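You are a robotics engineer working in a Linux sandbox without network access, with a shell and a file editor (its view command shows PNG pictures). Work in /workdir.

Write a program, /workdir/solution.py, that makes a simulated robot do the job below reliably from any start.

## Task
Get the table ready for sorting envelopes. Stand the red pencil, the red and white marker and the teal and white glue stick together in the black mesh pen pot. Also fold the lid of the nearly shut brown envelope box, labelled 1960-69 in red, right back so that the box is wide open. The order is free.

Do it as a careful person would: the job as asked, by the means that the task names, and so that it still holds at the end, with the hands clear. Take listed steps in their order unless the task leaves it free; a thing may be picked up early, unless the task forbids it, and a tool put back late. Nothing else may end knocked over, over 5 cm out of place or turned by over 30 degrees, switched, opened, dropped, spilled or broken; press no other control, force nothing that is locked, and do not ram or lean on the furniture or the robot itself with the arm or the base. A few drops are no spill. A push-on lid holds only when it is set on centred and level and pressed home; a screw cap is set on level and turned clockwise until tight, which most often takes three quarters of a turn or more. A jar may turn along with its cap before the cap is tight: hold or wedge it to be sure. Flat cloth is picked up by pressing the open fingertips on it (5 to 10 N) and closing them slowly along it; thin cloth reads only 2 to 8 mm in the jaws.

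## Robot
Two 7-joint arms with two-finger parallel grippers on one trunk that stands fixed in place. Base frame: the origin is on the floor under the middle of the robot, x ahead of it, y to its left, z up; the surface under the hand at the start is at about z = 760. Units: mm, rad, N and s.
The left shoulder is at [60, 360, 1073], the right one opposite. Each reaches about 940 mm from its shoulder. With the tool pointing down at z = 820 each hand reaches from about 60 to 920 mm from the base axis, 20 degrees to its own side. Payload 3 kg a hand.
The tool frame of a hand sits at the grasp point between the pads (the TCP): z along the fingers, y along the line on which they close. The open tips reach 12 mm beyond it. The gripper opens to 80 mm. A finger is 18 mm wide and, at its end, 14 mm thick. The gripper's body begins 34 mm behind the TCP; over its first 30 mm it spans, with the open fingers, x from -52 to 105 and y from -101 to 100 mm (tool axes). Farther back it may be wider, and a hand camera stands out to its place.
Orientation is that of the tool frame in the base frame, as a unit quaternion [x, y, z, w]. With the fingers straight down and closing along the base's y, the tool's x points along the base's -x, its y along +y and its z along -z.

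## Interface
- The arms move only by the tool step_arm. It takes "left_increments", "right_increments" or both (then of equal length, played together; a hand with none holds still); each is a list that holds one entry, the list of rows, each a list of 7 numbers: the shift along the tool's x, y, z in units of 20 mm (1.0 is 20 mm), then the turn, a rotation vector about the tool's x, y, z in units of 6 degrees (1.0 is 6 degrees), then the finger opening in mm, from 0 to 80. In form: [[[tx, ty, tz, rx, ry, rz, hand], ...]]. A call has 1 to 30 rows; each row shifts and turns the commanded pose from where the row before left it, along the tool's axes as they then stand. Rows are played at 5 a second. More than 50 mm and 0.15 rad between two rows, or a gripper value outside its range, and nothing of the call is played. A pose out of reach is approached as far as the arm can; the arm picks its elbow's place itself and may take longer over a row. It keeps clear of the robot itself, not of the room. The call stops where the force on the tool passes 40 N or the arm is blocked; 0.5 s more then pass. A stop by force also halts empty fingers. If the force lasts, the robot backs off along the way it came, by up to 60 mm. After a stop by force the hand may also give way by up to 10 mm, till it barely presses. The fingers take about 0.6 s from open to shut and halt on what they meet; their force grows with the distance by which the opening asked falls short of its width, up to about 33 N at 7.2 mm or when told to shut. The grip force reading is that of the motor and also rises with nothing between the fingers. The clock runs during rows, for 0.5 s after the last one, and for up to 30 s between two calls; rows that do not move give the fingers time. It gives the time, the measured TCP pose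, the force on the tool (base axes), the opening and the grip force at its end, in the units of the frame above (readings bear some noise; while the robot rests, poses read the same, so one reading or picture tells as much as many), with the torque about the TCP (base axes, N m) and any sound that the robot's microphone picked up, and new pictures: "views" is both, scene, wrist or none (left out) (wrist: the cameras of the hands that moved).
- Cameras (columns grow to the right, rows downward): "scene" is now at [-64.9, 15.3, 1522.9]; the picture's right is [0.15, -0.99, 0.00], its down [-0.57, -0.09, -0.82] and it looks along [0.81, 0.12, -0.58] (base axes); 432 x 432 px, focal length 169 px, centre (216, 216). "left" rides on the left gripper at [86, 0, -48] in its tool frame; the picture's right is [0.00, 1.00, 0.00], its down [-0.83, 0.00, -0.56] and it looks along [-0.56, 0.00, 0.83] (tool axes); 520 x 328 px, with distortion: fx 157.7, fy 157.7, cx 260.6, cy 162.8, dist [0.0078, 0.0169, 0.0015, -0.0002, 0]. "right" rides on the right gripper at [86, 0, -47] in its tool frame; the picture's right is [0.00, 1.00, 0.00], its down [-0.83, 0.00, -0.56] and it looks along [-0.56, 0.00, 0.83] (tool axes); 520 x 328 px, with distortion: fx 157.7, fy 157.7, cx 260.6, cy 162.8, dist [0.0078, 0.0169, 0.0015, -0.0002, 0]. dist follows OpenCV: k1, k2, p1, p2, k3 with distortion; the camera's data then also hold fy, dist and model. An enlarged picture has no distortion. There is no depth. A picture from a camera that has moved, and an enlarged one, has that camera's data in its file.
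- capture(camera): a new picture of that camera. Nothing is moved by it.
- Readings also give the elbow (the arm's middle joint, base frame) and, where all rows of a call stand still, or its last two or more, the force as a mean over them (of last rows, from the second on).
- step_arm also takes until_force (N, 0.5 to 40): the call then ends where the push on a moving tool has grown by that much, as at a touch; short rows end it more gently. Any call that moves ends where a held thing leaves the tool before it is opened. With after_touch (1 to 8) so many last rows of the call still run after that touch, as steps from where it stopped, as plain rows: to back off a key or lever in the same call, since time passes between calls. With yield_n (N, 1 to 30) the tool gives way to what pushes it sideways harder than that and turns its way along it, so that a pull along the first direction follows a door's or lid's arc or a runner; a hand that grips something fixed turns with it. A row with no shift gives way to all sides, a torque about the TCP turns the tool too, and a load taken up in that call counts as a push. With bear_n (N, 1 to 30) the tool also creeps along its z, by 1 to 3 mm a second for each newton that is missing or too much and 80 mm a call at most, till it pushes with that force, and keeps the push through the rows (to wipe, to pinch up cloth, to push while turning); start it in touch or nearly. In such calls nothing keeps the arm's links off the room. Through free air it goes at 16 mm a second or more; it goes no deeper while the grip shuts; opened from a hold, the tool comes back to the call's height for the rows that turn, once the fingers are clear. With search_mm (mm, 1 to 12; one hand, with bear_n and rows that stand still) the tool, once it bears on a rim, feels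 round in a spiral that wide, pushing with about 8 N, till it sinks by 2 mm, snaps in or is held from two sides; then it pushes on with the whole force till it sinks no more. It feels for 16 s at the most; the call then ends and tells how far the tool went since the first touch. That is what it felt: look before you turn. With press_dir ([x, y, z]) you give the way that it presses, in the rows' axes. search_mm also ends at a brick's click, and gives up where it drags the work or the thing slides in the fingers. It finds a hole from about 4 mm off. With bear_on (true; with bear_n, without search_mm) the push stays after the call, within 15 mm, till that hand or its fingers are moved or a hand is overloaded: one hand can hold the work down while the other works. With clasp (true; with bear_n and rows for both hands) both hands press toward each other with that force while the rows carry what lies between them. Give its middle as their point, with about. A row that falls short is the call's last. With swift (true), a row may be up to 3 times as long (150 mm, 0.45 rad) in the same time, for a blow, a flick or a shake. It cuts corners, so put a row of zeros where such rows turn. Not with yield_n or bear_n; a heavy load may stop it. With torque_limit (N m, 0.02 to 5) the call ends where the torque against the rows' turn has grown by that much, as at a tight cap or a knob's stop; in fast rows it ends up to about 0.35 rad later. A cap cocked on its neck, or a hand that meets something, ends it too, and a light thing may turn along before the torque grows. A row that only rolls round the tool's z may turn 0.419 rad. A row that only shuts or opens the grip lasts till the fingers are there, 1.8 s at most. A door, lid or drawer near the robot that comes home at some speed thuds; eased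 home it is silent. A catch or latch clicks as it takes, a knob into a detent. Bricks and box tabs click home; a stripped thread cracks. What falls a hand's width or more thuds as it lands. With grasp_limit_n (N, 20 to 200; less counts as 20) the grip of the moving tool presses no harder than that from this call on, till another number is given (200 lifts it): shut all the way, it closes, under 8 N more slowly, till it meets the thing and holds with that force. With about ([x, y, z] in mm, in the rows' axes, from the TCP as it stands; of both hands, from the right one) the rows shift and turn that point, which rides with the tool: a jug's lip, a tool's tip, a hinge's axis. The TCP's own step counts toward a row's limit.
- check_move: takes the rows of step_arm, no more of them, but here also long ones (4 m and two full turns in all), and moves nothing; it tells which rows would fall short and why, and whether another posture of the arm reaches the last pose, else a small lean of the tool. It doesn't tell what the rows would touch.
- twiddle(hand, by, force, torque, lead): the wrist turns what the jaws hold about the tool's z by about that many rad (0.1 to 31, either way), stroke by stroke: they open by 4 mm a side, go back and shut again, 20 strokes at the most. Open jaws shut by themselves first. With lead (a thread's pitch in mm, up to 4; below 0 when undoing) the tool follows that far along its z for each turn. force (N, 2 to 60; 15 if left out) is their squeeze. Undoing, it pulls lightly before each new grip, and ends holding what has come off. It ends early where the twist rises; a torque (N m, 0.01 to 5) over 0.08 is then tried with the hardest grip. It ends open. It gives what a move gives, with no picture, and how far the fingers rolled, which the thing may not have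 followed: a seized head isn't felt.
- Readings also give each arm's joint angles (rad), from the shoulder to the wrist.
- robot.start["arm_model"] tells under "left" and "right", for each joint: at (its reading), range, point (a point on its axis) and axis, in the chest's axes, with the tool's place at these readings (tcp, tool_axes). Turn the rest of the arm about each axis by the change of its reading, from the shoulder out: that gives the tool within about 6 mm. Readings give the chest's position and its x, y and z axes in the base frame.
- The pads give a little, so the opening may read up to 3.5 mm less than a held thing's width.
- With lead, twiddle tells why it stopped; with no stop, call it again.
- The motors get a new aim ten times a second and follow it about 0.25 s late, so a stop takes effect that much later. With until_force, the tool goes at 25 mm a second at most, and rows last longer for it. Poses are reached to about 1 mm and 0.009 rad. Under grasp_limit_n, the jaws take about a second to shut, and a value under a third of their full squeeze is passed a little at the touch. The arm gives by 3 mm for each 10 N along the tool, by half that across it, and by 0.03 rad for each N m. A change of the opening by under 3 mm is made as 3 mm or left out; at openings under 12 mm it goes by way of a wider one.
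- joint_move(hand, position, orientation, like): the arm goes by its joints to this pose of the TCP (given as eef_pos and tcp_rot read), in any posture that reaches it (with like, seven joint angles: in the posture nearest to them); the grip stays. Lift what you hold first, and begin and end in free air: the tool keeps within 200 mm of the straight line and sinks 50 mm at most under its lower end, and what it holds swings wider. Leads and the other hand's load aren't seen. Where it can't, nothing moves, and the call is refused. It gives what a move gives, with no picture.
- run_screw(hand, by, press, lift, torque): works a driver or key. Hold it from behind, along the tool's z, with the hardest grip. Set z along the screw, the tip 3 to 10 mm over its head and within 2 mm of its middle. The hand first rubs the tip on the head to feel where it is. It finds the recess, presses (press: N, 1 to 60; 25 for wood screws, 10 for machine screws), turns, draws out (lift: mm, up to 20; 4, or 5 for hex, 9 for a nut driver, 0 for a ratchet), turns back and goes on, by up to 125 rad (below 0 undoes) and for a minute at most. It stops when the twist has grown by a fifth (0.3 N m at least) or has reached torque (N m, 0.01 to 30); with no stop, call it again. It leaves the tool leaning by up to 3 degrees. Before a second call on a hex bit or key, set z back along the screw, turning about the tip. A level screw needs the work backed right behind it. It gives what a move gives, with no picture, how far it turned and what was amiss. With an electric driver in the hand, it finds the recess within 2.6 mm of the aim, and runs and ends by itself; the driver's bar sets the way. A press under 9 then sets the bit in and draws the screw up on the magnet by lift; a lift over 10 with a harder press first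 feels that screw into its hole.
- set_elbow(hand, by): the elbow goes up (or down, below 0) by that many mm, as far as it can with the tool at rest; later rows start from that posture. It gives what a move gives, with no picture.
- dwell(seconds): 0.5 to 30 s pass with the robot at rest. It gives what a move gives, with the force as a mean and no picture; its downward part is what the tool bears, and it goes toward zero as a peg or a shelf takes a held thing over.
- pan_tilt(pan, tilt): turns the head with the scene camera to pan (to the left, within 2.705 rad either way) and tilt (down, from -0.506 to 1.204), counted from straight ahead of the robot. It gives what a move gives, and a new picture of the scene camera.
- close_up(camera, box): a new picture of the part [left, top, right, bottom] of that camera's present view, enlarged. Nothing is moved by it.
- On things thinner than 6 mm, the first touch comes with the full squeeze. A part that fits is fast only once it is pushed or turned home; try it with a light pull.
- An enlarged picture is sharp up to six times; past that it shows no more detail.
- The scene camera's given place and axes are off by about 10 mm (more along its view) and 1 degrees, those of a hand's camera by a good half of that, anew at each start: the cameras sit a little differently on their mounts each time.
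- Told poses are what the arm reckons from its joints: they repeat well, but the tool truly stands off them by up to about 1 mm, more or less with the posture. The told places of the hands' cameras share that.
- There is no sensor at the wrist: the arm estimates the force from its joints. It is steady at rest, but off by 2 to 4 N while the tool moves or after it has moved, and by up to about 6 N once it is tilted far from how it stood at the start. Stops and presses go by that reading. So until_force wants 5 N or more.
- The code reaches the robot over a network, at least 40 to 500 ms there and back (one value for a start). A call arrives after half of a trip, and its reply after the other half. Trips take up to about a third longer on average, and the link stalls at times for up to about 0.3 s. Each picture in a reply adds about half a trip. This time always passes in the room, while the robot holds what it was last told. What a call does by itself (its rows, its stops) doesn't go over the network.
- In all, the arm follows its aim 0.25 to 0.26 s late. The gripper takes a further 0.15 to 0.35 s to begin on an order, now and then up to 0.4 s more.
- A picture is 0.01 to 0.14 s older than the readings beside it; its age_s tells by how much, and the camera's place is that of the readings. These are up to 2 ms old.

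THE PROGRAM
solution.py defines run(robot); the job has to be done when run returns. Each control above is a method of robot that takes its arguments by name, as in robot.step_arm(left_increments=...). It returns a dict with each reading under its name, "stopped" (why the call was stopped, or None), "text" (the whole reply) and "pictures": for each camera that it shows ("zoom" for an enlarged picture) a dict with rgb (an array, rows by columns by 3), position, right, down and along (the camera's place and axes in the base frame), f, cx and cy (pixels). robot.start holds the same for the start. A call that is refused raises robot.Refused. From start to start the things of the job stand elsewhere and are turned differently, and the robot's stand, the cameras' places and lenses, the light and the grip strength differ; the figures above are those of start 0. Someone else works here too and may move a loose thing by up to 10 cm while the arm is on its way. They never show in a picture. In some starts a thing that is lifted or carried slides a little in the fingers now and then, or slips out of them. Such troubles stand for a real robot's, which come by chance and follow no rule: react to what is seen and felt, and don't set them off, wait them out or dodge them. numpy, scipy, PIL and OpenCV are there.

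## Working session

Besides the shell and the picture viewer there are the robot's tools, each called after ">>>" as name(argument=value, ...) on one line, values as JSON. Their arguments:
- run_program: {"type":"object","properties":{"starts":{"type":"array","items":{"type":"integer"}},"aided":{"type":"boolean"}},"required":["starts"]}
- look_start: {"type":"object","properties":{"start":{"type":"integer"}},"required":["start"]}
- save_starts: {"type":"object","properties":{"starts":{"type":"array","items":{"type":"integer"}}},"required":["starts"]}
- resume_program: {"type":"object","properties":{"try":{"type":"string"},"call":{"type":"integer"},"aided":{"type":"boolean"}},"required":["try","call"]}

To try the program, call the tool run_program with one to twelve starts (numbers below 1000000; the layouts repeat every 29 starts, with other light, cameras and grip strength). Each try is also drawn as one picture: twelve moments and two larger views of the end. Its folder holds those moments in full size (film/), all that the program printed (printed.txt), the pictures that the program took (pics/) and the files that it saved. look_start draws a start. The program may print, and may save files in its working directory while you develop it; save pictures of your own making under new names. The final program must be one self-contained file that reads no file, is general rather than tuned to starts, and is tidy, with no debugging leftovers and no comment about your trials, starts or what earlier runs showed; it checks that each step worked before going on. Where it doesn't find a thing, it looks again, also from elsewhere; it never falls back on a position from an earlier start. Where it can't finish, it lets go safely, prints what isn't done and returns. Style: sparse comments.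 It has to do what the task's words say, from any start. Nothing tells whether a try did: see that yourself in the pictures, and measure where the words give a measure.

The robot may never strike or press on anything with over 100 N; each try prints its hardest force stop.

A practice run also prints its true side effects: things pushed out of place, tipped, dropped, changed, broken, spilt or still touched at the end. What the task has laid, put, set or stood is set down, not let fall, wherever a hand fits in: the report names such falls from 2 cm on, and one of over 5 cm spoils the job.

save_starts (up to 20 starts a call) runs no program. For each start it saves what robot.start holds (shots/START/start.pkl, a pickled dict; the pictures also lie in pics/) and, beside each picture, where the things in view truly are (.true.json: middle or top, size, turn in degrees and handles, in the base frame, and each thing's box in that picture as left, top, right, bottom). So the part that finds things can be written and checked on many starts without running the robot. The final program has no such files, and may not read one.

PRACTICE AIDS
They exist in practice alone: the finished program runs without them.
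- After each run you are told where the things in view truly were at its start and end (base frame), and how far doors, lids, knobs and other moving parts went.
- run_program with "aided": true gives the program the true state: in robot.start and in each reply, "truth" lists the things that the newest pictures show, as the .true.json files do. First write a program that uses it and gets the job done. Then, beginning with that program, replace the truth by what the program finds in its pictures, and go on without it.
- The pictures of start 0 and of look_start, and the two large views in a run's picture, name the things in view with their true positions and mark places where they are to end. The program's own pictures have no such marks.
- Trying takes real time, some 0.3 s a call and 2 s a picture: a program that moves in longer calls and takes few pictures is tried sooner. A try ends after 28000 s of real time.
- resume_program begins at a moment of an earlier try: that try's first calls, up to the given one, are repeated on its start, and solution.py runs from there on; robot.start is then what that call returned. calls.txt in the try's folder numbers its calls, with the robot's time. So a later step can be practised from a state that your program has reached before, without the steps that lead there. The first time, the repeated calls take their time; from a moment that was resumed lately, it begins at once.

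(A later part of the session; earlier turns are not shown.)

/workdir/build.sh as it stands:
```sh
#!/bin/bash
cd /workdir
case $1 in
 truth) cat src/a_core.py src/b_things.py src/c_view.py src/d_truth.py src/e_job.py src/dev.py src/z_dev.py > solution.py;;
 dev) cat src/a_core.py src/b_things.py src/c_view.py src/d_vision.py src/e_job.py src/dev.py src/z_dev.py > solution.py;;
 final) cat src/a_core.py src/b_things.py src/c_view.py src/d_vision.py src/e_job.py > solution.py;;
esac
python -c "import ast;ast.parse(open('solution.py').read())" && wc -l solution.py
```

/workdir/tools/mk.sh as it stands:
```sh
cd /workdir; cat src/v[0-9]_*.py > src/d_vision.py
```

```bash
cd /workdir; sh tools/mk.sh; ./build.sh final; wc solution.py; awk 'length>120' solution.py; sed -n 1,520p solution.py
```

```text
1459 solution.py
 1459  8947 71712 solution.py
"""Stand the glue stick, marker and pencil in the pen pot and fold back the envelope box's lid."""
from contextlib import suppress
from dataclasses import dataclass
from functools import cached_property, partial
from itertools import combinations, product

import cv2
import numpy as np
from scipy import ndimage
from scipy.optimize import least_squares
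from scipy.signal import fftconvolve
from scipy.spatial.transform import Rotation

X, Y, Z = np.eye(3)
TABLE = 760.0
SAFE_Z = 1060.0


class Trouble(Exception):
    """A step did not work out."""


class DeadEnd(Trouble):
    """Every way of doing a step was tried or ruled out."""


def unit(v):
    v = np.asarray(v, float)
    return v / np.linalg.norm(v, axis=-1, keepdims=True)


def norm(v):
    return np.linalg.norm(v, axis=-1)


def heading(angle):
    return np.stack([np.cos(angle), np.sin(angle), np.zeros_like(angle)], -1)


def at_height(p, z):
    return np.asarray(p, float) * [1, 1, 0] + np.multiply.outer(z, Z)


def circle(step):
    """Angles all the way round, so many degrees apart."""
    return np.radians(np.arange(0, 360, step))


def segment_distance(points, start, end):
    span = end - start
    share = np.clip((points - start) @ span / max(span @ span, 1e-6), 0, 1)
    return norm(points - start - share[..., None] * span)


def frame(z, x):
    z = unit(z)
    x = unit(x - np.dot(x, z) * z)
    return np.column_stack([x, np.cross(z, x), z])


def turn(axis, angle):
    return Rotation.from_rotvec(unit(axis) * angle).as_matrix()


def rotvec(matrix):
    return Rotation.from_matrix(matrix).as_rotvec()


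def slanted(azimuth, tilt):
    """Tool axes with the camera on the side of the azimuth; the fingers point down and, by the tilt, to that side."""
    angles = np.stack(np.broadcast_arrays(azimuth, -np.asarray(tilt)), -1)
    return Rotation.from_euler("ZY", angles).as_matrix() * [1, -1, -1]


def bearing(rot):
    """The azimuth and the tilt of slanted tool axes."""
    return np.arctan2(rot[..., 0, 1], -rot[..., 1, 1]), np.arctan2(rot[..., 2, 0], -rot[..., 2, 2])


# ---------------------------------------------------------------- arms

class Chain:
    """Kinematics of one arm, for many postures at once."""

    def __init__(self, model, chest):
        self.zero = np.array(model["at"])
        self.low, self.high = np.array(model["range"]).T
        self.low[[2, 4, 5]], self.high[[2, 4]] = (-1.1, -2.4, -0.1), (1.1, 2.4)  # no twisted arm or flipped wrist
        self.point = np.array(model["point"]) + chest
        self.other_shoulder = [at_height(self.point[0] * [1, -1, 0], z) for z in (0, chest[2] + 30)]
        self.axis = unit(model["axis"])
        self.tcp = np.array(model["tcp"]) + chest
        self.tool = frame(model["tool_axes"][2], np.array(model["tool_axes"][0]))
        self.skew = np.array([np.cross(np.eye(3), a) for a in self.axis])

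    def forward(self, q):
        """Tool places, tool axes, joint places and joint axes."""
        rot, shift = np.tile(np.eye(3), (len(q), 1, 1)), np.zeros((len(q), 3))
        points, axes = np.empty((2, len(q), 7, 3))
        for j, k in enumerate(self.skew):
            points[:, j], axes[:, j] = rot @ self.point[j] + shift, rot @ self.axis[j]
            a = (q[:, j] - self.zero[j])[:, None, None]
            rot = rot @ (np.eye(3) + np.sin(a) * k + (1 - np.cos(a)) * (k @ k))
            shift = points[:, j] - rot @ self.point[j]
        return rot @ self.tcp + shift, rot @ self.tool, points, axes

    def inverse(self, pos, rot, q, steps=45):
        """Postures near q, and the least room they leave: below 0 where they miss or the elbow hangs."""
        for step in range(steps + 1):
            tcp, tool, points, axes = self.forward(q)
            miss = np.hstack([(pos - tcp) / 300, rotvec(rot @ tool.transpose(0, 2, 1))])
            room = np.minimum(q - self.low, self.high - q)
            if step == steps:
                good = (300 * norm(miss) < 1.5) & (points[:, 3, 2] > self.point[0, 2] + 80)
                free = (segment_distance(points[:, 5], *self.other_shoulder) - 243) / 100
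                return q, np.where(good, np.min([room.min(1), 1.5 * (q[:, 3] - 0.55), free], 0), -1)
            jac_t = np.concatenate([np.cross(axes, tcp[:, None] - points) / 300, axes], 2)
            jac = jac_t.transpose(0, 2, 1)
            ease = 0.1 * np.sign(self.low + self.high - 2 * q) * np.exp(-room / 0.3) * (step < steps - 5)
            weighted = jac_t * np.clip((room - 0.05) / 0.15, 0.02, 1)[..., None]
            rest = miss[..., None] - jac @ ease[..., None]
            dq = (weighted @ np.linalg.solve(jac @ weighted + 1e-3 * np.eye(6), rest))[..., 0] + ease
            dq *= np.minimum(1, 0.4 / (np.abs(dq).max(1, keepdims=True) + 1e-9))
            q = np.clip(q + dq, self.low + 0.05, self.high - 0.05)


class Arm:
    def __init__(self, robot, state, name):
        self.robot, self.state, self.name = robot, state, name
        self.side = 1 if name == "left" else -1
        self.chain = Chain(robot.start["arm_model"][name], np.array(state["chest position"]))
        self.opening = 80.0
        self.camera_error = np.zeros(6)
        self.kind = self.held = None

    @property
    def pos(self):
        return np.array(self.state[self.name + "_eef_pos"], float)

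    @property
    def rot(self):
        return Rotation.from_quat(self.state[self.name + "_tcp_rot"]).as_matrix()

    @property
    def joints(self):
        return np.array(self.state[self.name + "_joint angles"], float)

    @property
    def gap(self):
        return self.state[self.name + "_finger_gap"]

    def across(self, pos):
        """How far, in tenths of a metre, the places lie on the other arm's part of the table."""
        return np.maximum(-self.side * pos[..., 1] - 100, 0) / 100

    def postures(self, pos, rot):
        """For each pose the posture with the most room in its joints, and that room."""
        chain, rolls = self.chain, (-2.8, -0.8, 1.2)
        pos = np.repeat(np.broadcast_to(pos, (len(rot), 3)), len(rolls), 0)
        rot = np.repeat(rot, len(rolls), 0)
        wrist = pos - 207 * rot[:, :, 2] - chain.point[0]
        q = np.tile([0, 0.2, 0, 1.9, 0, 1.2, 0], (len(pos), 1))
        q[:, 0] = np.arctan2(wrist[:, 1], wrist[:, 0]) * chain.axis[0, 2]
        q[:, 6] = np.resize(rolls, len(q))
        q, room = chain.inverse(pos, rot, q)
        best = room.reshape(-1, len(rolls)).argmax(1) + np.arange(0, len(q), len(rolls))
        return q[best], room[best]

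    def rows(self, way, mm, rad):
        pos, rot, rows = self.pos, self.rot, []
        for to_pos, to_rot in way:
            spin = rotvec(rot.T @ to_rot)
            n = int(max(norm(to_pos - pos) / mm, norm(spin) / rad)) + 1
            for _ in range(n):
                shift = rot.T @ (to_pos - pos) / n
                rows.append([*(shift / 20).tolist(), *(np.degrees(spin / n) / 6).tolist(), float(self.opening)])
                rot = rot @ Rotation.from_rotvec(spin / n).as_matrix()
            pos = to_pos
        return rows

    def play(self, rows, **options):
        """Plays rows and tells why they were stopped, if they were."""
        for i in range(0, len(rows), 30):
            reply = self.robot.step_arm(**{self.name + "_increments": [rows[i:i + 30]]}, views="none", **options)
            self.state.update(reply)
            if reply["stopped"]:
                return reply["stopped"]
        return None

    def reaches(self, way):
        rows = self.rows(way, 400, 1.0)
        try:
            reply = self.robot.check_move(**{self.name + "_increments": [rows]})
        except self.robot.Refused:
            return False
        return "every row is in reach" in reply["text"]

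    def move(self, way, mm=40, rad=0.12):
        stopped = self.play(self.rows(way, mm, rad))
        if stopped:
            raise Trouble(f"the {self.name} arm: {stopped.split(';')[0]}")
        pos, rot = way[-1]
        if norm(self.pos - pos) > 6 or norm(rotvec(self.rot.T @ rot)) > 0.06:
            raise Trouble(f"the {self.name} arm fell short")

    def feel(self, pos, rot, force=6.0, mm=5.0):
        """Moves slowly and tells whether a touch ended the move."""
        return bool(self.play(self.rows([(pos, rot)], mm, 0.04), until_force=force))

    def settle(self, pos, rot, last):
        """Feels its way down to a pose, the last millimetres at a creep."""
        return self.feel(pos + last * Z, rot) or self.feel(pos, rot, mm=1.2)

    def grip(self, opening):
        self.opening = opening
        self.play([[0.0] * 6 + [float(opening)]] * 2)

    def rise(self, z=SAFE_Z):
        if self.pos[2] < z - 5:
            self.play(self.rows([(at_height(self.pos, z), self.rot)], 40, 0.12))

    def swing(self, pos, rot, q):
        for _ in range(3):
            with suppress(self.robot.Refused):
                return self.state.update(self.robot.joint_move(
                    hand=self.name, position=pos.tolist(), like=q.tolist(),
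                    orientation=Rotation.from_matrix(rot).as_quat().tolist()))
        raise Trouble(f"the {self.name} arm found no way")

    def travel(self, pos, rot, height=SAFE_Z):
        """Up, across in a good posture, and down to the pose."""
        above = at_height(pos, max(pos[2], height))
        q, room = self.postures(pos, rot[None])
        if room[0] < 0:
            raise Trouble(f"out of the {self.name} arm's reach")
        q = self.chain.inverse(above, rot, q, 20)[0][0]
        self.rise(height)
        self.swing(above, rot, q)
        self.move([(pos, rot)])

    def park(self):
        home = np.array([300.0, 680.0 * self.side, 1200.0])
        if norm(self.pos - home) > 20:
            self.travel(home, slanted(np.pi, 0))


# ---------------------------------------------------------------- things

@dataclass(frozen=True)
class Kind:
    """A rod-shaped thing. Its tinted parts and its outline of (place, radius) count from its cap or point."""
    name: str
    length: float
    radius: float
    inset: float
    tint: int
    tinted: tuple
    outline: tuple


RED, TEAL, LIGHT = range(3)
GLUE = Kind("glue stick", 97, 12.4, 13, TEAL, ((0, 39),), ((0, 11.5), (2, 12.4), (39, 12.4), (41, 12)))
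MARKER = Kind("marker", 135, 9, 20, RED, ((0, 46), (127, 135)), ((0, 8), (3, 9.2), (46, 9.2), (49, 8.3)))
PENCIL = Kind("pencil", 175, 3.8, 26, RED, ((15.5, 152), (166, 175)), ((0, 0.4), (15.5, 3.8)))
KINDS = (GLUE, MARKER, PENCIL)

POT = "pen pot"
POT_RADIUS, POT_INSIDE, POT_FLOOR, POT_RIM = 40.0, 36.0, TABLE + 4, TABLE + 98
LID_WIDTH, SKIRT_OUT, SKIRT_DEPTH, HINGE_Z, LID_AT_REST = 181.0, 189.0, 62.0, TABLE + 123, 18.2


@dataclass
class Rod:
    head: np.ndarray
    tail: np.ndarray

    @property
    def middle(self):
        return (self.head + self.tail) / 2

    @property
    def axis(self):
        return unit(self.tail - self.head)

    @property
    def standing(self):
        return abs(self.axis[2]) > 0.7

    def moved(self, pos, rot):
        return Rod(pos + rot @ self.head, pos + rot @ self.tail)

    def seen_from(self, pos, rot):
        return Rod(rot.T @ (self.head - pos), rot.T @ (self.tail - pos))

    def apart(self, other):
        """How far their ends lie apart; lengthwise it counts half."""
        shifts = np.array([self.head - other.head, self.tail - other.tail])
        return norm(shifts - 0.5 * np.outer(shifts @ self.axis, self.axis)).max()

    def distance(self, points):
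        """How far the points lie beside it, seen from above."""
        return segment_distance(points[..., :2], self.head[:2], self.tail[:2])


@dataclass
class Box:
    """The envelope box: the near end of its hinge, the hinge's heading and the lid's angle."""
    x: float
    y: float
    yaw: float
    angle: float

    def place(self, local):
        return np.array([self.x, self.y, 0]) + np.asarray(local, float) @ turn(Z, self.yaw).T

    def local(self, points):
        return np.moveaxis((points - [self.x, self.y, 0]) @ turn(Z, self.yaw), -1, 0)

    def on_lid(self, back, out, up, angle=None):
        """A point that lies back along the hinge, out from it, and up from the lid's top."""
        a = np.radians(self.angle if angle is None else angle)
        return self.place([back, up * np.sin(a) - out * np.cos(a), HINGE_Z + out * np.sin(a) + up * np.cos(a)])


def hand_outline(opening):
    """Points on the fingers, the hand, its camera and the wrist, in the tool frame."""
    def grid(xs, ys, zs):
        return np.stack(np.meshgrid(xs, ys, zs), -1).reshape(-1, 3)

    across, ring = np.linspace(-101, 101, 17), heading(circle(22.5))
    fingers = [grid([-9, 0, 9], np.outer([1, -1], [opening / 2, opening / 2 + thick]), [z])
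               for z, thick in ((12, 14), (3, 14), (-5.5, 14), (-8, 17.5), (-13, 20), (-19, 23), (-28, 26))]
    return np.vstack([
        *fingers, grid([-20, 0, 20], across, [-34]), grid([-30, 30], across, [-65, -100]),
        grid([-52], [-17, 0, 17], [-45, -68, -90]), grid([72, 88, 105], [-16, 0, 16], [-33, -68]), [[52, 0, -75]],
        90 * ring - 118 * Z, 60 * ring - 170 * Z])


def placed(points, pos, rot):
    """Points of the tool frame in the base frame, for each of many poses."""
    return pos[:, None] + points @ rot.transpose(0, 2, 1)


class Desk:
    """What is known of the table top. Its edges and the row of things at its back count from the box's hinge."""
    FRONT, LEFT = -362, 330
    BACK_ROW = ((-15, 135, 520, 190), (-1, -175, 0, 125), (24, -1300, -175, 190), (-90, -1300, -488, 45))

    def __init__(self):
        self.box = self.pot = self.taken = None
        self.rods, self.inside = {}, {}

    def blocks(self, points, without):
        """For each thing: how far the points lie beside it, and how high it is."""
        x, y, _ = self.box.local(points)
        lid = (-9, -5 if self.box.angle > 90 else -201, 195, 190)
        for front, right, left, height in (*self.BACK_ROW, lid) if self.box not in without else ():
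            yield np.hypot(np.maximum(front - x, 0), y - np.clip(y, right, left)), TABLE + height
        for kind, rod in self.rods.items():
            if kind not in without:
                yield rod.distance(points) - kind.radius, TABLE + (kind.length if rod.standing else 2 * kind.radius)
        if self.pot is not None and POT not in without:
            yield norm((points - self.pot)[..., :2]) - POT_RADIUS, POT_RIM + 3
        for kind, top in self.inside.items():
            if kind not in without:
                yield Rod(top, top + (self.pot - top) / 4).distance(points) - kind.radius, top[2]

    def clearance(self, pos, rot, opening, without=()):
        """The hand's least distance from the things, for each pose."""
        points = placed(hand_outline(opening), pos, rot)
        return np.min([np.hypot(np.maximum(beside, 0), np.maximum(points[..., 2] - top, 0)).min(1)
                       for beside, top in self.blocks(points, without)], 0, initial=999)

    def ground(self, points, margin, without=()):
        """The height of what stands under the points, or within the margin beside them."""
        return np.max([np.where(beside <= margin, top, TABLE) for beside, top in self.blocks(points, without)], 0)

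    def from_edge(self, points):
        x, y, _ = self.box.local(points)
        return np.minimum(x - self.FRONT, self.LEFT - y)

    def room(self, points, without=()):
        """How far the points lie from the things and from the table's edges."""
        return np.min([self.from_edge(points)] + [beside for beside, _ in self.blocks(points, without)], 0)

    def holds(self, points, margin):
        """Whether the points lie over the front part of the table, and not in the pot."""
        outside = self.pot is None or norm((points - self.pot)[..., :2]) > POT_RADIUS - margin
        return outside & (self.from_edge(points) > -margin) & (self.box.local(points)[0] < 25 + margin)


# ---------------------------------------------------------------- cameras

class View:
    """A picture with its camera; the error is a shift and a turn along the camera's own axes."""

    def __init__(self, picture, error=np.zeros(6)):
        axes = frame(picture["along"], np.asarray(picture["right"], float))
        self.centre = picture["position"] + axes @ error[:3]
        self.axes = axes @ Rotation.from_rotvec(error[3:]).as_matrix()
        self.f, self.middle = picture["f"], np.array([picture["cx"], picture["cy"]])
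        self.rgb = picture["rgb"]
        if picture.get("dist") is not None:
            lens = np.array([[self.f, 0, self.middle[0]], [0, picture["fy"], self.middle[1]], [0, 0, 1]])
            plain = lens.copy()
            plain[1, 1] = self.f
            self.rgb = cv2.undistort(self.rgb, lens, np.asarray(picture["dist"], float), None, plain)
        self.size = np.array(self.rgb.shape[1::-1])

    @cached_property
    def tints(self):
        """How red and how teal each pixel is, from 0 to 1, and the logarithm of how light."""
        r, g, b = cv2.split(cv2.GaussianBlur(self.rgb.astype(np.float32), (0, 0), 0.6))
        red = (r - np.maximum(g, b) - 0.8 * np.maximum(g - b, 0)) / (r + 20)
        teal = (np.minimum(g, b) - r - 0.8 * np.abs(g - b)) / (g + 20)
        light = np.log(np.minimum(np.minimum(r, g), b) + 15)
        return cv2.merge([np.clip((red - 0.17) / 0.25, 0, 1), np.clip((teal - 0.1) / 0.22, 0, 1), light])

    def project(self, points):
        local = (points - self.centre) @ self.axes
        depth = local[..., 2:]
        return np.where(depth > 5, self.f * local[..., :2] / np.maximum(depth, 5) + self.middle, -1e4)

    def rays(self, pixels):
        flat = (np.asarray(pixels, float) - self.middle) / self.f
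        return unit(np.concatenate([flat, np.ones_like(flat[..., :1])], -1) @ self.axes.T)

    def on_level(self, pixels, z):
        rays = self.rays(pixels)
        return self.centre + rays * (z - self.centre[2]) / np.minimum(rays[..., 2:], -1e-3)

    def sees(self, points):
        pixels = self.project(points)
        return ((pixels > 2) & (pixels < self.size - 2)).all(-1)

    def sample(self, image, points):
        """The image's values where the points show; nan where they don't."""
        pixels = (self.project(points) - 0.5).astype(np.float32).reshape(-1, 2)
        rows = -(-len(pixels) // 1024)
        pixels = np.resize(pixels, (rows, 1024, 2))
        values = cv2.remap(image, pixels, None, cv2.INTER_LINEAR, borderValue=(np.nan,) * 4)
        return values.reshape(rows * 1024, -1)[:points[..., 0].size].reshape(points.shape[:-1] + image.shape[2:])


class Cameras:
    def __init__(self, robot, state, arms):
        self.robot, self.state = robot, state
        self.mounts = {}
        for arm in arms:
            view = View(robot.start["pictures"][arm.name])
            self.mounts[arm.name] = (view, arm.rot.T @ (view.centre - arm.pos), arm.rot.T @ view.axes)

    def tool_for(self, arm, eye, rot):
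        """The tool's place that brings the hand's camera to the eye point."""
        return eye - rot @ self.mounts[arm.name][1]

    def wide(self, arm):
        return View(self.robot.capture(camera=arm.name)["pictures"][arm.name], arm.camera_error)

    def close(self, arm, points):
        """A picture by the hand's camera, enlarged around the points."""
        view, shift, axes = self.mounts[arm.name]
        view.centre, view.axes = arm.pos + arm.rot @ shift, arm.rot @ axes
        pixels = np.clip(view.project(points), 0, view.size)
        low, high = pixels.min(0) - 12, pixels.max(0) + 12
        half = view.size * np.clip(((high - low) / view.size).max(), 0.2, 1) / 2
        middle = np.clip((low + high) / 2, half, view.size - half)
        reply = self.robot.close_up(camera=arm.name, box=[*(middle - half).tolist(), *(middle + half).tolist()])
        return View(reply["pictures"]["zoom"], arm.camera_error)

    def head(self, points, zoom):
        """A picture by the head's camera, pieced together from enlarged parts that cover the points."""
        aim = points.mean(0) - [-60, 0, 1510]
        pan, tilt = np.arctan2([aim[1], -aim[2]], [aim[0], norm(aim[:2])]).tolist()
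        reply = self.robot.pan_tilt(pan=pan, tilt=tilt)
        self.state.update(reply)
        view = View(reply["pictures"]["scene"])
        pixels = np.clip(view.project(points), 0, view.size)
        side = view.size[0] * min(1, view.f / zoom)
        low = np.minimum(pixels.min(0), view.size - side)
        span = np.maximum(pixels.max(0) - low, side)
        scale = zoom / view.f
        whole = np.zeros((*np.round(span * scale).astype(int)[::-1], 3), np.uint8)
        middle = (view.middle - low) * scale
        corners = [np.linspace(0, s - side, int(np.ceil((s - 3) / (side - 2)))) for s in span]
        for left in low[0] + corners[0]:
            for top in low[1] + corners[1]:
                part = self.robot.close_up(camera="scene", box=[float(v) for v in (left, top, left + side, top + side)])
                part = View(part["pictures"]["zoom"])
                k = zoom / part.f
                warp = np.column_stack([k * np.eye(2), middle - 0.5 - k * (part.middle - 0.5)])
                cv2.warpAffine(part.rgb, warp, whole.shape[1::-1], whole, borderMode=cv2.BORDER_TRANSPARENT)
        view.rgb, view.f, view.middle, view.size = whole, zoom, middle, np.array(whole.shape[1::-1])
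        return view


# ---------------------------------------------------------------- seeing

def level_grid(centre, span, step, z):
    """Points of a level plane round the centre, by rows of x and columns of y."""
    xs, ys = (c + np.arange(-int(s / step), int(s / step) + 1) * step for c, s in zip(centre, span))
    return np.stack(np.meshgrid(xs, ys, [z], indexing="ij"), -1)[:, :, 0]


def brightness(view):
    return np.log(view.rgb.astype(np.float32).mean(2) + 12)


def landmarks(view):
    """Rays to marked spots of a view, along the camera's own axes, and what the spots look like from above."""
    grid = level_grid(view.centre, (480, 480), 1.5, TABLE)
    flat = view.sample(brightness(view), grid)
    seen = ndimage.binary_erosion(np.isfinite(flat), iterations=6)
    flat = np.nan_to_num(flat, nan=float(np.nanmedian(flat)))
    flat = np.uint8(128 + 127 * np.tanh(2.5 * (flat - cv2.GaussianBlur(flat, (0, 0), 14))))
    spots, looks = cv2.SIFT_create(2500, contrastThreshold=0.02).detectAndCompute(flat, np.uint8(seen))
    if len(spots) < 2:
        return None
    points = grid[0, 0] + 1.5 * np.array([[spot.pt[1] - 0.25, spot.pt[0] - 0.25, 0] for spot in spots])
    return unit(points - view.centre) @ view.axes, looks
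```

```bash
cd /workdir; sed -n 520,960p solution.py
```

```text
    return unit(points - view.centre) @ view.axes, looks


def camera_error(views):
    """How a hand's camera sits off its told place, such that its rays to the same spot meet."""
    marks = [(view, mark) for view in views for mark in [landmarks(view)] if mark]
    pairs = []
    for (a, (rays_a, looks_a)), (b, (rays_b, looks_b)) in combinations(marks, 2):
        pairs += [(a.centre, a.axes, rays_a[m.queryIdx], b.centre, b.axes, rays_b[m.trainIdx])
                  for m, other in cv2.BFMatcher().knnMatch(looks_a, looks_b, k=2) if m.distance < 0.75 * other.distance]
    if len(pairs) < 30:
        raise Trouble("too little to see for setting up the camera")
    centre_a, axes_a, rays_a, centre_b, axes_b, rays_b = map(np.array, zip(*pairs))

    def misses(error):
        """By what angle each pair of rays misses sideways, and along the base line the table or the floor."""
        spin = Rotation.from_rotvec(error[3:]).as_matrix()
        u, v = np.einsum("nij,nj->ni", axes_a @ spin, rays_a), np.einsum("nij,nj->ni", axes_b @ spin, rays_b)
        a, b = centre_a + axes_a @ error[:3], centre_b + axes_b @ error[:3]
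        base = unit(b - a)
        aside = (np.cross(u, v) * base).sum(1) / np.hypot(norm(np.cross(u, base)), norm(np.cross(v, base)))
        along = []
        for z in (TABLE, 0):
            on_a, on_b = u * (z - a[:, 2:]) / u[:, 2:], v * (z - b[:, 2:]) / v[:, 2:]
            way = unit(base * [1, 1, 0])
            along.append(((a + on_a - b - on_b) * way).sum(1) / np.hypot(norm(on_a), norm(on_b)))
        return np.array([aside, *along])

    scale = np.repeat([6.0, 0.012], 3)
    error = np.zeros(6)
    for spread, levels in ((0.012, False), (0.004, False), (0.003, True), (0.0015, True)):
        near = np.abs(misses(error)) < 4 * spread
        near[1:] &= near[0] & levels
        error = least_squares(lambda e: np.append(misses(e)[near] / spread, 0.5 * e / scale), error,
                              x_scale=scale, loss="cauchy").x
    return error


def is_tinted(kind, along):
    return np.any([(along >= start) & (along <= end) for start, end in kind.tinted], 0)


def rod_scores(view, kind, heads, axes, potted=False):
    """From 0 to 1, how well the picture shows a rod at each place. In the pot, only its upper part counts."""
    along = np.linspace(0, kind.length, 22)[1:-1]
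    along = np.append(along, [kind.tinted[0][0] - 5, kind.tinted[0][1] + 6])
    line = heads[:, None] + along[:, None] * axes[:, None]
    side = unit(np.cross(axes, view.centre - heads))[:, None]
    flank = side * (kind.radius + 2.5 + 1.5 * norm(line - view.centre)[..., None] / view.f)
    across = (-0.65, -0.22, 0.22, 0.65) if kind is MARKER else (-0.35, 0.35)  # a pencil is too thin to fill these
    strips = line + kind.radius * (0.9 * np.cross(side, axes[:, None]) + np.multiply.outer(across, side))
    *middle, left, right = view.sample(view.tints, np.stack([*strips, line + flank, line - flank]))
    middle = np.sort(middle, 0)[1]
    apart = middle - 0.7 * np.maximum(left, right) - 0.3 * np.minimum(left, right)
    tinted = is_tinted(kind, along)
    pale = np.clip(apart[..., LIGHT] / 0.5, -0.3, 1) - middle[..., kind.tint]
    marks = np.nan_to_num(np.where(tinted, apart[..., kind.tint], pale))
    if kind is PENCIL and not potted:
        marks = np.where(tinted, np.fmax(marks, 0.6 * pale), marks)
    counts = (line[..., 2] > TABLE + 60 * potted)[:, :-2]
    shares = [(marks[:, :-2] * (counts & part)).sum(1) / np.maximum((counts & part).sum(1), 1)
              for part in (tinted[:-2], ~tinted[:-2])]
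    weight = 0.85 if kind is PENCIL else 0.5
    overrun = np.nan_to_num(middle[:, -2:, kind.tint]).mean(1)
    return np.minimum(weight * shares[0] + (1 - weight) * shares[1], shares[0] + 0.3) - 0.1 * overrun


def draw_rod(kind, rod, eye, rays, soft):
    """How far each ray meets the rod, and how far a tinted part of it, with edges softened over an angle."""
    start, slope = (eye - rod.head) @ rod.axis, rays @ rod.axis
    offset, across = eye - rod.head - start * rod.axis, rays - slope[:, None] * rod.axis
    sine = np.maximum(norm(across), 0.02)
    reach = -(across @ offset) / sine ** 2
    miss, along = norm(offset + reach[:, None] * across), start + reach * slope
    radius = np.interp(along, *np.transpose(kind.outline))
    chord = np.sqrt(np.maximum(radius ** 2 - miss ** 2, 0) + 0.3) * slope / sine
    blur = soft * norm(eye - rod.head - np.clip(along, 0, kind.length)[:, None] * rod.axis)

    def ramp(mm):
        return np.clip(0.5 + 0.5 * mm / blur, 0, 1)

    cover = ramp(radius - miss) * ramp((kind.length / 2 + np.abs(chord) - np.abs(along - kind.length / 2)) * sine)
    tint = sum((ramp((along - chord - low) * sine) if low > 0 else 1)
               * (ramp((high - along + chord) * sine) if high < kind.length else 1) for low, high in kind.tinted)
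    return cover, cover * tint


def fit_rod(view, kind, place, start):
    """The numbers for which place(numbers) is the rod that the picture shows, and what is left unexplained."""
    numbers = np.array(start, float)
    for margin, soft in ((7, 1.5), (3, 0.5)):
        rod = place(numbers)
        distance = norm(rod.middle - view.centre)
        corners = view.project(np.vstack([end + mm * np.eye(3) for end in (rod.head, rod.tail) for mm in (-25, 25)]))
        low, high = np.clip(corners.min(0), 0, view.size - 2), np.clip(corners.max(0), 2, view.size)
        stride = max(1, int(0.6 * soft * view.f / distance))
        pixels = np.mgrid[int(low[0]):int(high[0]):stride, int(low[1]):int(high[1]):stride].reshape(2, -1).T
        rays = view.rays(pixels + 0.5)
        soft = max(soft / distance, 1.3 / view.f)
        near = draw_rod(kind, rod, view.centre, rays, soft + margin / distance)[0] > 0
        rays, seen = rays[near], view.tints[pixels[near, 1], pixels[near, 0]]
        cover, tint = draw_rod(kind, rod, view.centre, rays, soft)
        if min((cover < 0.1).sum(), (tint > 0.5).sum()) < 8:
            return numbers, np.inf
        ground = np.median(seen[cover < 0.1, LIGHT])
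        rise = max(np.percentile(seen[cover - tint >= 0.5 * (cover - tint).max(), LIGHT], 60) - ground, 0.4)
        solid = np.maximum(seen[:, kind.tint], np.clip((seen[:, LIGHT] - ground) / rise * 1.4 - 0.3, 0, 1))

        def misses(p):
            cover, tint = draw_rod(kind, place(p), view.centre, rays, soft)
            return np.append(0.7 * (cover - solid), tint - seen[:, kind.tint]) * 30 / len(rays) ** 0.5

        fit = least_squares(lambda shift: misses(numbers + shift - 100), np.full(len(numbers), 100.0),
                            diff_step=1e-3, xtol=2e-4, max_nfev=15)
        numbers = numbers + fit.x - 100
    return numbers, fit.cost


def lying(kind, p):
    """A rod flat on the table: its middle, and its heading in degrees."""
    middle, way = np.array([p[0], p[1], TABLE + kind.radius]), heading(np.radians(p[2])) * kind.length / 2
    return Rod(middle - way, middle + way)


def upright(kind, p, sign):
    """A rod on end, its head up or, with a sign of -1, down."""
    middle, way = np.array([p[0], p[1], TABLE + kind.length / 2]), sign * Z * kind.length / 2
    return Rod(middle + way, middle - way)


def find_rod(view, kind, allowed, last_axis=np.zeros(3)):
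    """The rod of that kind on the table, with its middle at a place that is allowed, or None."""
    rows, columns = np.nonzero(view.tints[..., kind.tint] > 0.4)
    pixels, cap = np.column_stack([columns, rows]) + 0.5, np.mean(kind.tinted[0])

    def seeds(z):
        points = view.on_level(pixels, z)
        points = points[allowed(points, kind.length / 2 - cap + 5)]
        return points[np.unique(np.round(points[:, :2] / 3), axis=0, return_index=True)[1]]

    caps = seeds(TABLE + kind.radius)
    caps = caps[::len(caps) // 700 + 1]
    angles = np.tile(np.arange(0, 360, 5 if kind is PENCIL else 10), len(caps))
    axes = heading(np.radians(angles))
    heads = np.repeat(caps, len(angles) // max(len(caps), 1), 0) - cap * axes
    ways = [(partial(lying, kind), heads, axes, angles[:, None])]
    for sign in (1, -1) if kind is GLUE else ():
        heads = seeds(TABLE + kind.length / 2 + sign * (kind.length / 2 - cap)) + sign * cap * Z
        heads = np.vstack([heads, heads + kind.radius * unit(at_height(heads - view.centre, 0))])
        ways.append((partial(upright, kind, sign=sign), heads, np.tile(-sign * Z, (len(heads), 1)), heads[:, :0]))
    best = (0.55, None)
    for place, heads, axes, more in ways:
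        middles = heads + axes * kind.length / 2
        kept = allowed(middles, 0)
        if kept.any():
            scores = rod_scores(view, kind, heads[kept], axes[kept])
            if scores.max() > 0.35:
                start = np.append(middles[kept][scores.argmax(), :2], more[kept][scores.argmax()])
                starts = [start]
                if kind is PENCIL:
                    starts.append(start + [*heading(np.radians(start[2]))[:2] * (2 * cap - kind.length), 180])
                fits = [(place(numbers), left) for numbers, left in map(partial(fit_rod, view, kind, place), starts)]
                rod = min(fits, key=lambda fit: fit[1] * (1 - 0.1 * fit[0].axis @ last_axis))[0]
                score = rod_scores(view, kind, rod.head[None], rod.axis[None])[0] * allowed(rod.middle[None], 5)[0]
                best = max(best, (score, rod), key=lambda pair: pair[0])
    return best[1]


def find_held(view, kind, held, pos, rot):
    """How the rod sits in the tool frame now: it may have slid along itself or swung about the pads, most likely down.

    Rod and camera lie in the tool's plane of x and z, whose points are complex numbers here."""
    eye, head, axis, middle, up = (p[0] + 1j * p[2] for p in (
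        rot.T @ (view.centre - pos), held.head, held.axis, held.middle, rot[2]))
    rays = np.exp(1j * np.radians(np.arange(62, 168, 0.3)))
    swing, slide = np.mgrid[-45:46, -30:31].reshape(2, -1, 1)
    spin, unmoved = np.exp(-1j * np.radians(swing)), len(swing) // 2
    offset, slope = (eye / spin - head) / axis - slide, rays / spin / axis
    sides = np.sort([(edge - offset.imag) / slope.imag for edge in (-kind.radius, kind.radius)], 0)
    ends = np.sort([(edge - offset.real) / slope.real for edge in (0.5, kind.length - 0.5)], 0)
    reach = np.maximum(sides[0], ends[0])
    meets = (reach > 0) & (reach + 2 < np.minimum(sides[1], ends[1]))

    line = eye + rays * np.minimum(np.abs(sides[0, unmoved]), 170)
    points = pos + np.column_stack([line.real, 0 * line.real, line.imag]) @ rot.T
    aside = np.append(np.linspace(-0.6, 0.6, 5) * kind.radius, [kind.radius + 6, -kind.radius - 6])
    *seen, left, right = view.sample(view.tints, points + np.multiply.outer(aside, rot[:, 1])[:, None])
    seen = np.sort(seen, 0)[3]
    tint = seen[:, kind.tint]
    pale = np.clip((seen - np.minimum(left, right))[:, LIGHT] / 0.6, 0, 1) * (1 - tint)
    pale = np.where((eye / rays).imag < -15, pale, 0.45 * (1 - tint))  # says nothing between the fingers
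    marks = np.where(is_tinted(kind, offset.real + reach * slope.real), tint + 0.3 * pale, pale) - 0.45
    rise = (((middle + slide * axis) * spin - middle) * np.conj(up)).real
    steep = (axis * np.conj(up)).real ** 4
    doubt = np.hypot(swing * (0.2 + 0.25 * steep), slide * (0.5 - 0.4 * steep)) + 0.4 * np.maximum(rise, 0)
    scores = np.nansum(marks * meets, 1) - doubt[:, 0]
    best = scores.argmax()
    if scores[best] < scores[unmoved] + 2.5:
        return held
    return held.moved(slide[best] * held.axis, np.eye(3)).moved(0, turn(Y, np.radians(swing[best, 0])))


def ring_scores(view, centre, span, step, radius, z):
    """For the places of a level grid, how well the picture's edges follow a ring round them."""
    reach = int((radius + 6) / step)
    grid = level_grid(centre, np.asarray(span) + reach * step, step, z)
    flat = view.sample(brightness(view), grid)
    slope = np.nan_to_num(np.gradient(cv2.GaussianBlur(flat, (0, 0), 0.9 / step), step)).astype(np.float32)
    slope = slope[0] + 1j * slope[1]
    edges = slope ** 2 / (np.abs(slope) ** 2 + 0.02 ** 2) * (np.nan_to_num(flat) < np.log(170))
    offset = np.mgrid[-reach:reach + 1, -reach:reach + 1] * step
    offset = offset[0] + 1j * offset[1]
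    band = np.exp(-0.5 * ((np.abs(offset) - radius) / 1.6) ** 2)
    scores = fftconvolve(edges, band * np.exp(-2j * np.angle(offset)), "valid").real
    seen = fftconvolve(np.isfinite(flat), band, "valid")
    return grid[reach:-reach, reach:-reach], scores / np.maximum(seen, 0.35 * band.sum())


def find_pot(view, centre, span):
    """The middle of the pot's foot, known by its rim and its base ring, or None."""
    step = max(0.7, min(norm(centre - view.centre) / view.f, max(span) / 120))
    grid, rim = ring_scores(view, centre, span, step, 39.3, POT_RIM - 3)
    base = ring_scores(view, centre, span, step, 39.8, TABLE + 11)[1]
    scores = rim + 0.6 * ndimage.maximum_filter(base, int(2 / step) * 2 + 1) + 0.2 * base
    best = np.unravel_index(scores.argmax(), scores.shape)
    return at_height(grid[best], TABLE) if scores[best] > 0.8 else None


def pot_has_moved(view, pot):
    """Whether the place of the rim is in view and the rim is not there."""
    if view.sees(at_height(pot, POT_RIM) + POT_RADIUS * heading(circle(10))).mean() < 0.35:
        return False
    grid, rim = ring_scores(view, pot, (20, 20), 0.7, 39.3, POT_RIM - 3)
    near = norm((grid - pot)[..., :2]) < 7
    return rim[near].max() < max(0.2, 0.8 * rim[~near].max())


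def marks_in_pot(view, pot, z):
    """A level grid over the pot, its points' distance from the middle, and where it shows red, teal and white."""
    grid = level_grid(pot, (70, 70), 1, z)
    red, teal, light = np.moveaxis(np.nan_to_num(view.sample(view.tints, grid)), -1, 0)
    out = norm((grid - pot)[..., :2])
    return grid, out, (red > 0.4, teal > 0.4, light > np.percentile(light[out < 30], 25) + 1)


def taken_places(view, pot):
    """The points of the pot's mouth under which something stands."""
    grid, out, marks = marks_in_pot(view, pot, POT_RIM + 3)
    return grid[ndimage.binary_opening(np.any(marks, 0), iterations=2) & (out < POT_INSIDE)]


def find_in_pot(view, kind, pot):
    """The top of such a rod if it stands in the pot, else None. A thick one shows as a disc, the pencil as a line."""
    grid, out, marks = marks_in_pot(view, pot, POT_FLOOR + min(kind.length, MARKER.length))
    size = ndimage.distance_transform_edt(ndimage.binary_fill_holes(marks[kind.tint]))
    if kind is GLUE:
        size = np.maximum(size, ndimage.distance_transform_edt(ndimage.binary_fill_holes(marks[LIGHT])) - 3.5)
    size *= out < (32 if kind is GLUE else 52)
    disc = grid[np.unravel_index(size.argmax(), size.shape)] if size.max() > 6.2 else None
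    if kind is not PENCIL:
        return disc
    feet = level_grid(pot, (32, 32), 4, POT_FLOOR).reshape(-1, 3)
    feet = feet[norm((feet - pot)[:, :2]) < 33]
    rests = at_height(pot + np.multiply.outer([33, 24], heading(circle(6))).reshape(-1, 3), POT_RIM)
    axes = unit(rests[:, None] - feet).reshape(-1, 3)
    feet = np.tile(feet, (len(rests), 1))
    tops = feet + kind.length * axes
    scores = np.maximum(rod_scores(view, kind, feet, axes, True), rod_scores(view, kind, tops, -axes, True))
    scores *= norm(np.cross(axes, unit(view.centre - feet))) > 0.15
    return tops[scores.argmax()] if scores.max() > 0.65 else None


def warmth(view):
    """Red less blue: high on brown card, low on the table, the label and the envelopes."""
    return cv2.GaussianBlur(view.rgb[..., 0].astype(np.float32) - view.rgb[..., 2], (0, 0), 0.7)


def front_marks(width):
    """Pairs of points, a warm one and a cold one, across the edges of the box's front and of its label."""
    edges = (((-3, 0), (-167, 0), (0, 1), 14), ((2, 8), (2, 100), (-1, 0), 8), ((-172, 8), (-172, 60), (1, 0), 3),
             ((-31, 17), (-130, 17), (0, -1), 8), ((-31, 51), (-130, 51), (0, 1), 8), ((-26, 21), (-26, 47), (1, 0), 4),
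             ((-135, 21), (-135, 47), (-1, 0), 4), ((-51, 21), (-51, 47), (-1, 0), 2))
    pairs = np.hstack([np.linspace(start, end, count) + width * np.multiply.outer([1, -1], way)[:, None]
                       for start, end, way, count in edges])
    return np.insert(pairs + [0, TABLE], 0, 1.5, -1)


def lid_angle(view, box):
    """The lid's angle: at rest while card covers the envelopes, else that of its edge against the dark."""
    warm = warmth(view)
    card = np.nanmedian(view.sample(warm, box.place([[1.5, y, TABLE + 62] for y in range(-160, -10, 5)])))
    top = view.sample(warm, box.place([[x, y, HINGE_Z] for x in range(25, 90, 8) for y in range(-165, -75, 8)]))
    if not (top < 0.5 * card).mean() > 0.5:
        return LID_AT_REST
    angles = np.arange(60, 200, 2.0)
    pairs = np.array([[[box.on_lid(0, out, up, a) for out in range(15, 115, 5)] for up in (-7, 7)] for a in angles])
    inner, outer = view.sample(warm, pairs).transpose(1, 0, 2)
    return angles[np.nan_to_num(np.tanh((inner - outer) / (0.5 * card))).mean(1).argmax()]


def find_box(view, near=None):
    """The box with the label and the nearly shut lid or, near where it was, with its lid at any angle; or None."""
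    warm = warmth(view)

    def best_of(middle, span, step, yaws, width):
        marks, skirt = front_marks(width), [[0, y, HINGE_Z + 14] for y in range(-160, -100, 10)]
        places = level_grid(middle, span, step, 0).reshape(-1, 1, 3)
        best = (-1, None)
        for yaw in yaws:
            warmer, colder = view.sample(warm, places + (marks @ turn(Z, yaw).T)[:, None])
            scores = np.nan_to_num(np.tanh((warmer - colder) / 18)).mean(1)
            if near is None:
                shut = np.nan_to_num(view.sample(warm, places + skirt @ turn(Z, yaw).T)).mean(1)
                scores *= np.clip(shut / np.maximum(np.nan_to_num(warmer[:, :14]).mean(1), 10), 0.4, 1)
            if scores.max() > best[0]:
                best = (scores.max(), Box(*places[scores.argmax(), 0, :2], yaw, LID_AT_REST))
        return best

    middle, span = ((near.x, near.y), (60, 60)) if near else ((680, 100), (180, 320))
    score, box = best_of(middle, span, 4, np.radians([-12, -6, 0, 6, 12]), 5)
    for step, width in ((1.5, 3), (0.5, 1.5)):
        yaws = box.yaw + np.radians(np.arange(-3, 4) * step * 0.7)
        box = best_of((box.x, box.y), (4 * step, 4 * step), step, yaws, width)[1]
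    if score < 0.5:
        return None
    box.angle = lid_angle(view, box)
    return box


# ---------------------------------------------------------------- the job

WORK_AREA = np.array([[x, y, z] for x in (190, 740) for y in (-640, 600) for z in (TABLE, TABLE + 140)])
UNFIT = -np.inf


@dataclass
class Grasp:
    arm: Arm
    pos: np.ndarray
    rot: np.ndarray
    direct: bool


def around(points, margin):
    points = np.atleast_2d(points)
    return np.vstack([points + margin * step for step in (X, -X, Y, -Y)])


def hang(held):
    """The held rod's far end in the tool frame, and the tilt of the tool that stands it upright."""
    foot, top = sorted((held.head, held.tail), key=norm, reverse=True)
    return foot, -np.arctan2(foot[0] - top[0], foot[2] - top[2])


def tip_depth(tilt):
    """How far the fingertips reach below the tool's point."""
    return 12 * np.cos(tilt) + 9 * np.abs(np.sin(tilt)) + 1


class Job:
    def __init__(self, robot):
        self.state = dict(robot.start)
        self.left, self.right = self.arms = [Arm(robot, self.state, name) for name in ("left", "right")]
        self.cameras = Cameras(robot, self.state, self.arms)
        self.desk = Desk()
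        self.last_seen, self.potted, self.tried = {}, set(), []
        self.lid_open = False

    # -- finding things

    def make_way(self, arm=None):
        for other in self.arms:
            if other is not arm:
                other.park()

    def calibrate(self, arm):
        self.make_way(arm)
        views = []
        for x, y, z, yaw, tilt in ((470, 250, 1070, 180, 0), (500, 380, 1060, 115, 10), (520, 60, 1070, 245, 10),
                                   (610, 220, 1060, 180, 35), (560, 200, 1090, 90, 35), (470, 200, 1060, 215, -22)):
            pose = np.array([x, y * arm.side, z], float), slanted(np.radians(yaw * arm.side), np.radians(tilt))
            if views:
                arm.move([pose])
            else:
                arm.travel(*pose)
            views.append(self.cameras.wide(arm))
        arm.camera_error = camera_error(views)

    def survey(self):
        """Looks over the table with the head, both arms out of the way."""
        self.make_way()
        view = self.cameras.head(WORK_AREA, 560)
        if self.desk.box is None:
            self.measure_box(find_box(view))
        pot = find_pot(view, np.array([470.0, -20.0, TABLE]), (290, 630))
        if pot is not None:
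            self.last_seen[POT] = pot
        for kind in KINDS:
            rod = kind not in self.desk.inside and find_rod(view, kind, lambda p, more: self.desk.holds(p, 40 + more))
            if rod:
                self.last_seen[kind] = rod.middle

    def measure_box(self, box):
        """Looks at the box's front from near by: where it was seen, or else along the back of the table."""
        arm = self.right
        for y in (100, 0, 200, -100):
            guess = box or Box(650, y, 0, LID_AT_REST)
            rot = slanted(guess.yaw + np.pi, 0)
            self.make_way(arm)
            arm.travel(self.cameras.tool_for(arm, guess.place([-190, -110, TABLE + 340]), rot), rot)
            corners = guess.place([[x, y, z] for x in (-30, 150) for y in (-260, 70) for z in (TABLE, HINGE_Z + 70)])
            box = find_box(self.cameras.close(arm, corners) if box else self.cameras.wide(arm), box)
            if box and np.hypot(box.x - guess.x, box.y - guess.y) < 45:
                self.desk.box = box
                return
        raise DeadEnd("the envelope box was not found")

    def hover(self, spot, height, aside=0):
        """Brings a hand's camera over the spot or so far beside it, looking straight down."""
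        rots, options = slanted(circle(30), np.radians(34)), []
        eyes = at_height(spot, TABLE + height) - aside * heading(circle(30))
        for arm in self.arms:
            pos = self.cameras.tool_for(arm, eyes, rots)
            q, room = arm.postures(pos, rots)
            cost = 0.06 * np.abs(q - arm.joints).sum(1) + arm.across(pos) - np.minimum(room, 0.5) + 9 * (room < 0.1)
            options.append((cost.min(), arm, pos[cost.argmin()], rots[cost.argmin()]))
        _, arm, pos, rot = min(options, key=lambda option: option[0])
        self.make_way(arm)
        arm.travel(pos, rot, height=pos[2])
        return arm

    def places_to_look(self, thing):
        """Where it was last, then where the head sees it, then all along the table."""
        if thing in self.last_seen:
            yield self.last_seen.pop(thing)
        self.survey()
        if thing in self.last_seen:
            yield self.last_seen.pop(thing)
        for x, y in ((-120, -330), (-250, -120), (-120, 30), (-250, 200), (-250, -430), (-180, -650)):
            yield self.desk.box.place([x, y, TABLE])
```

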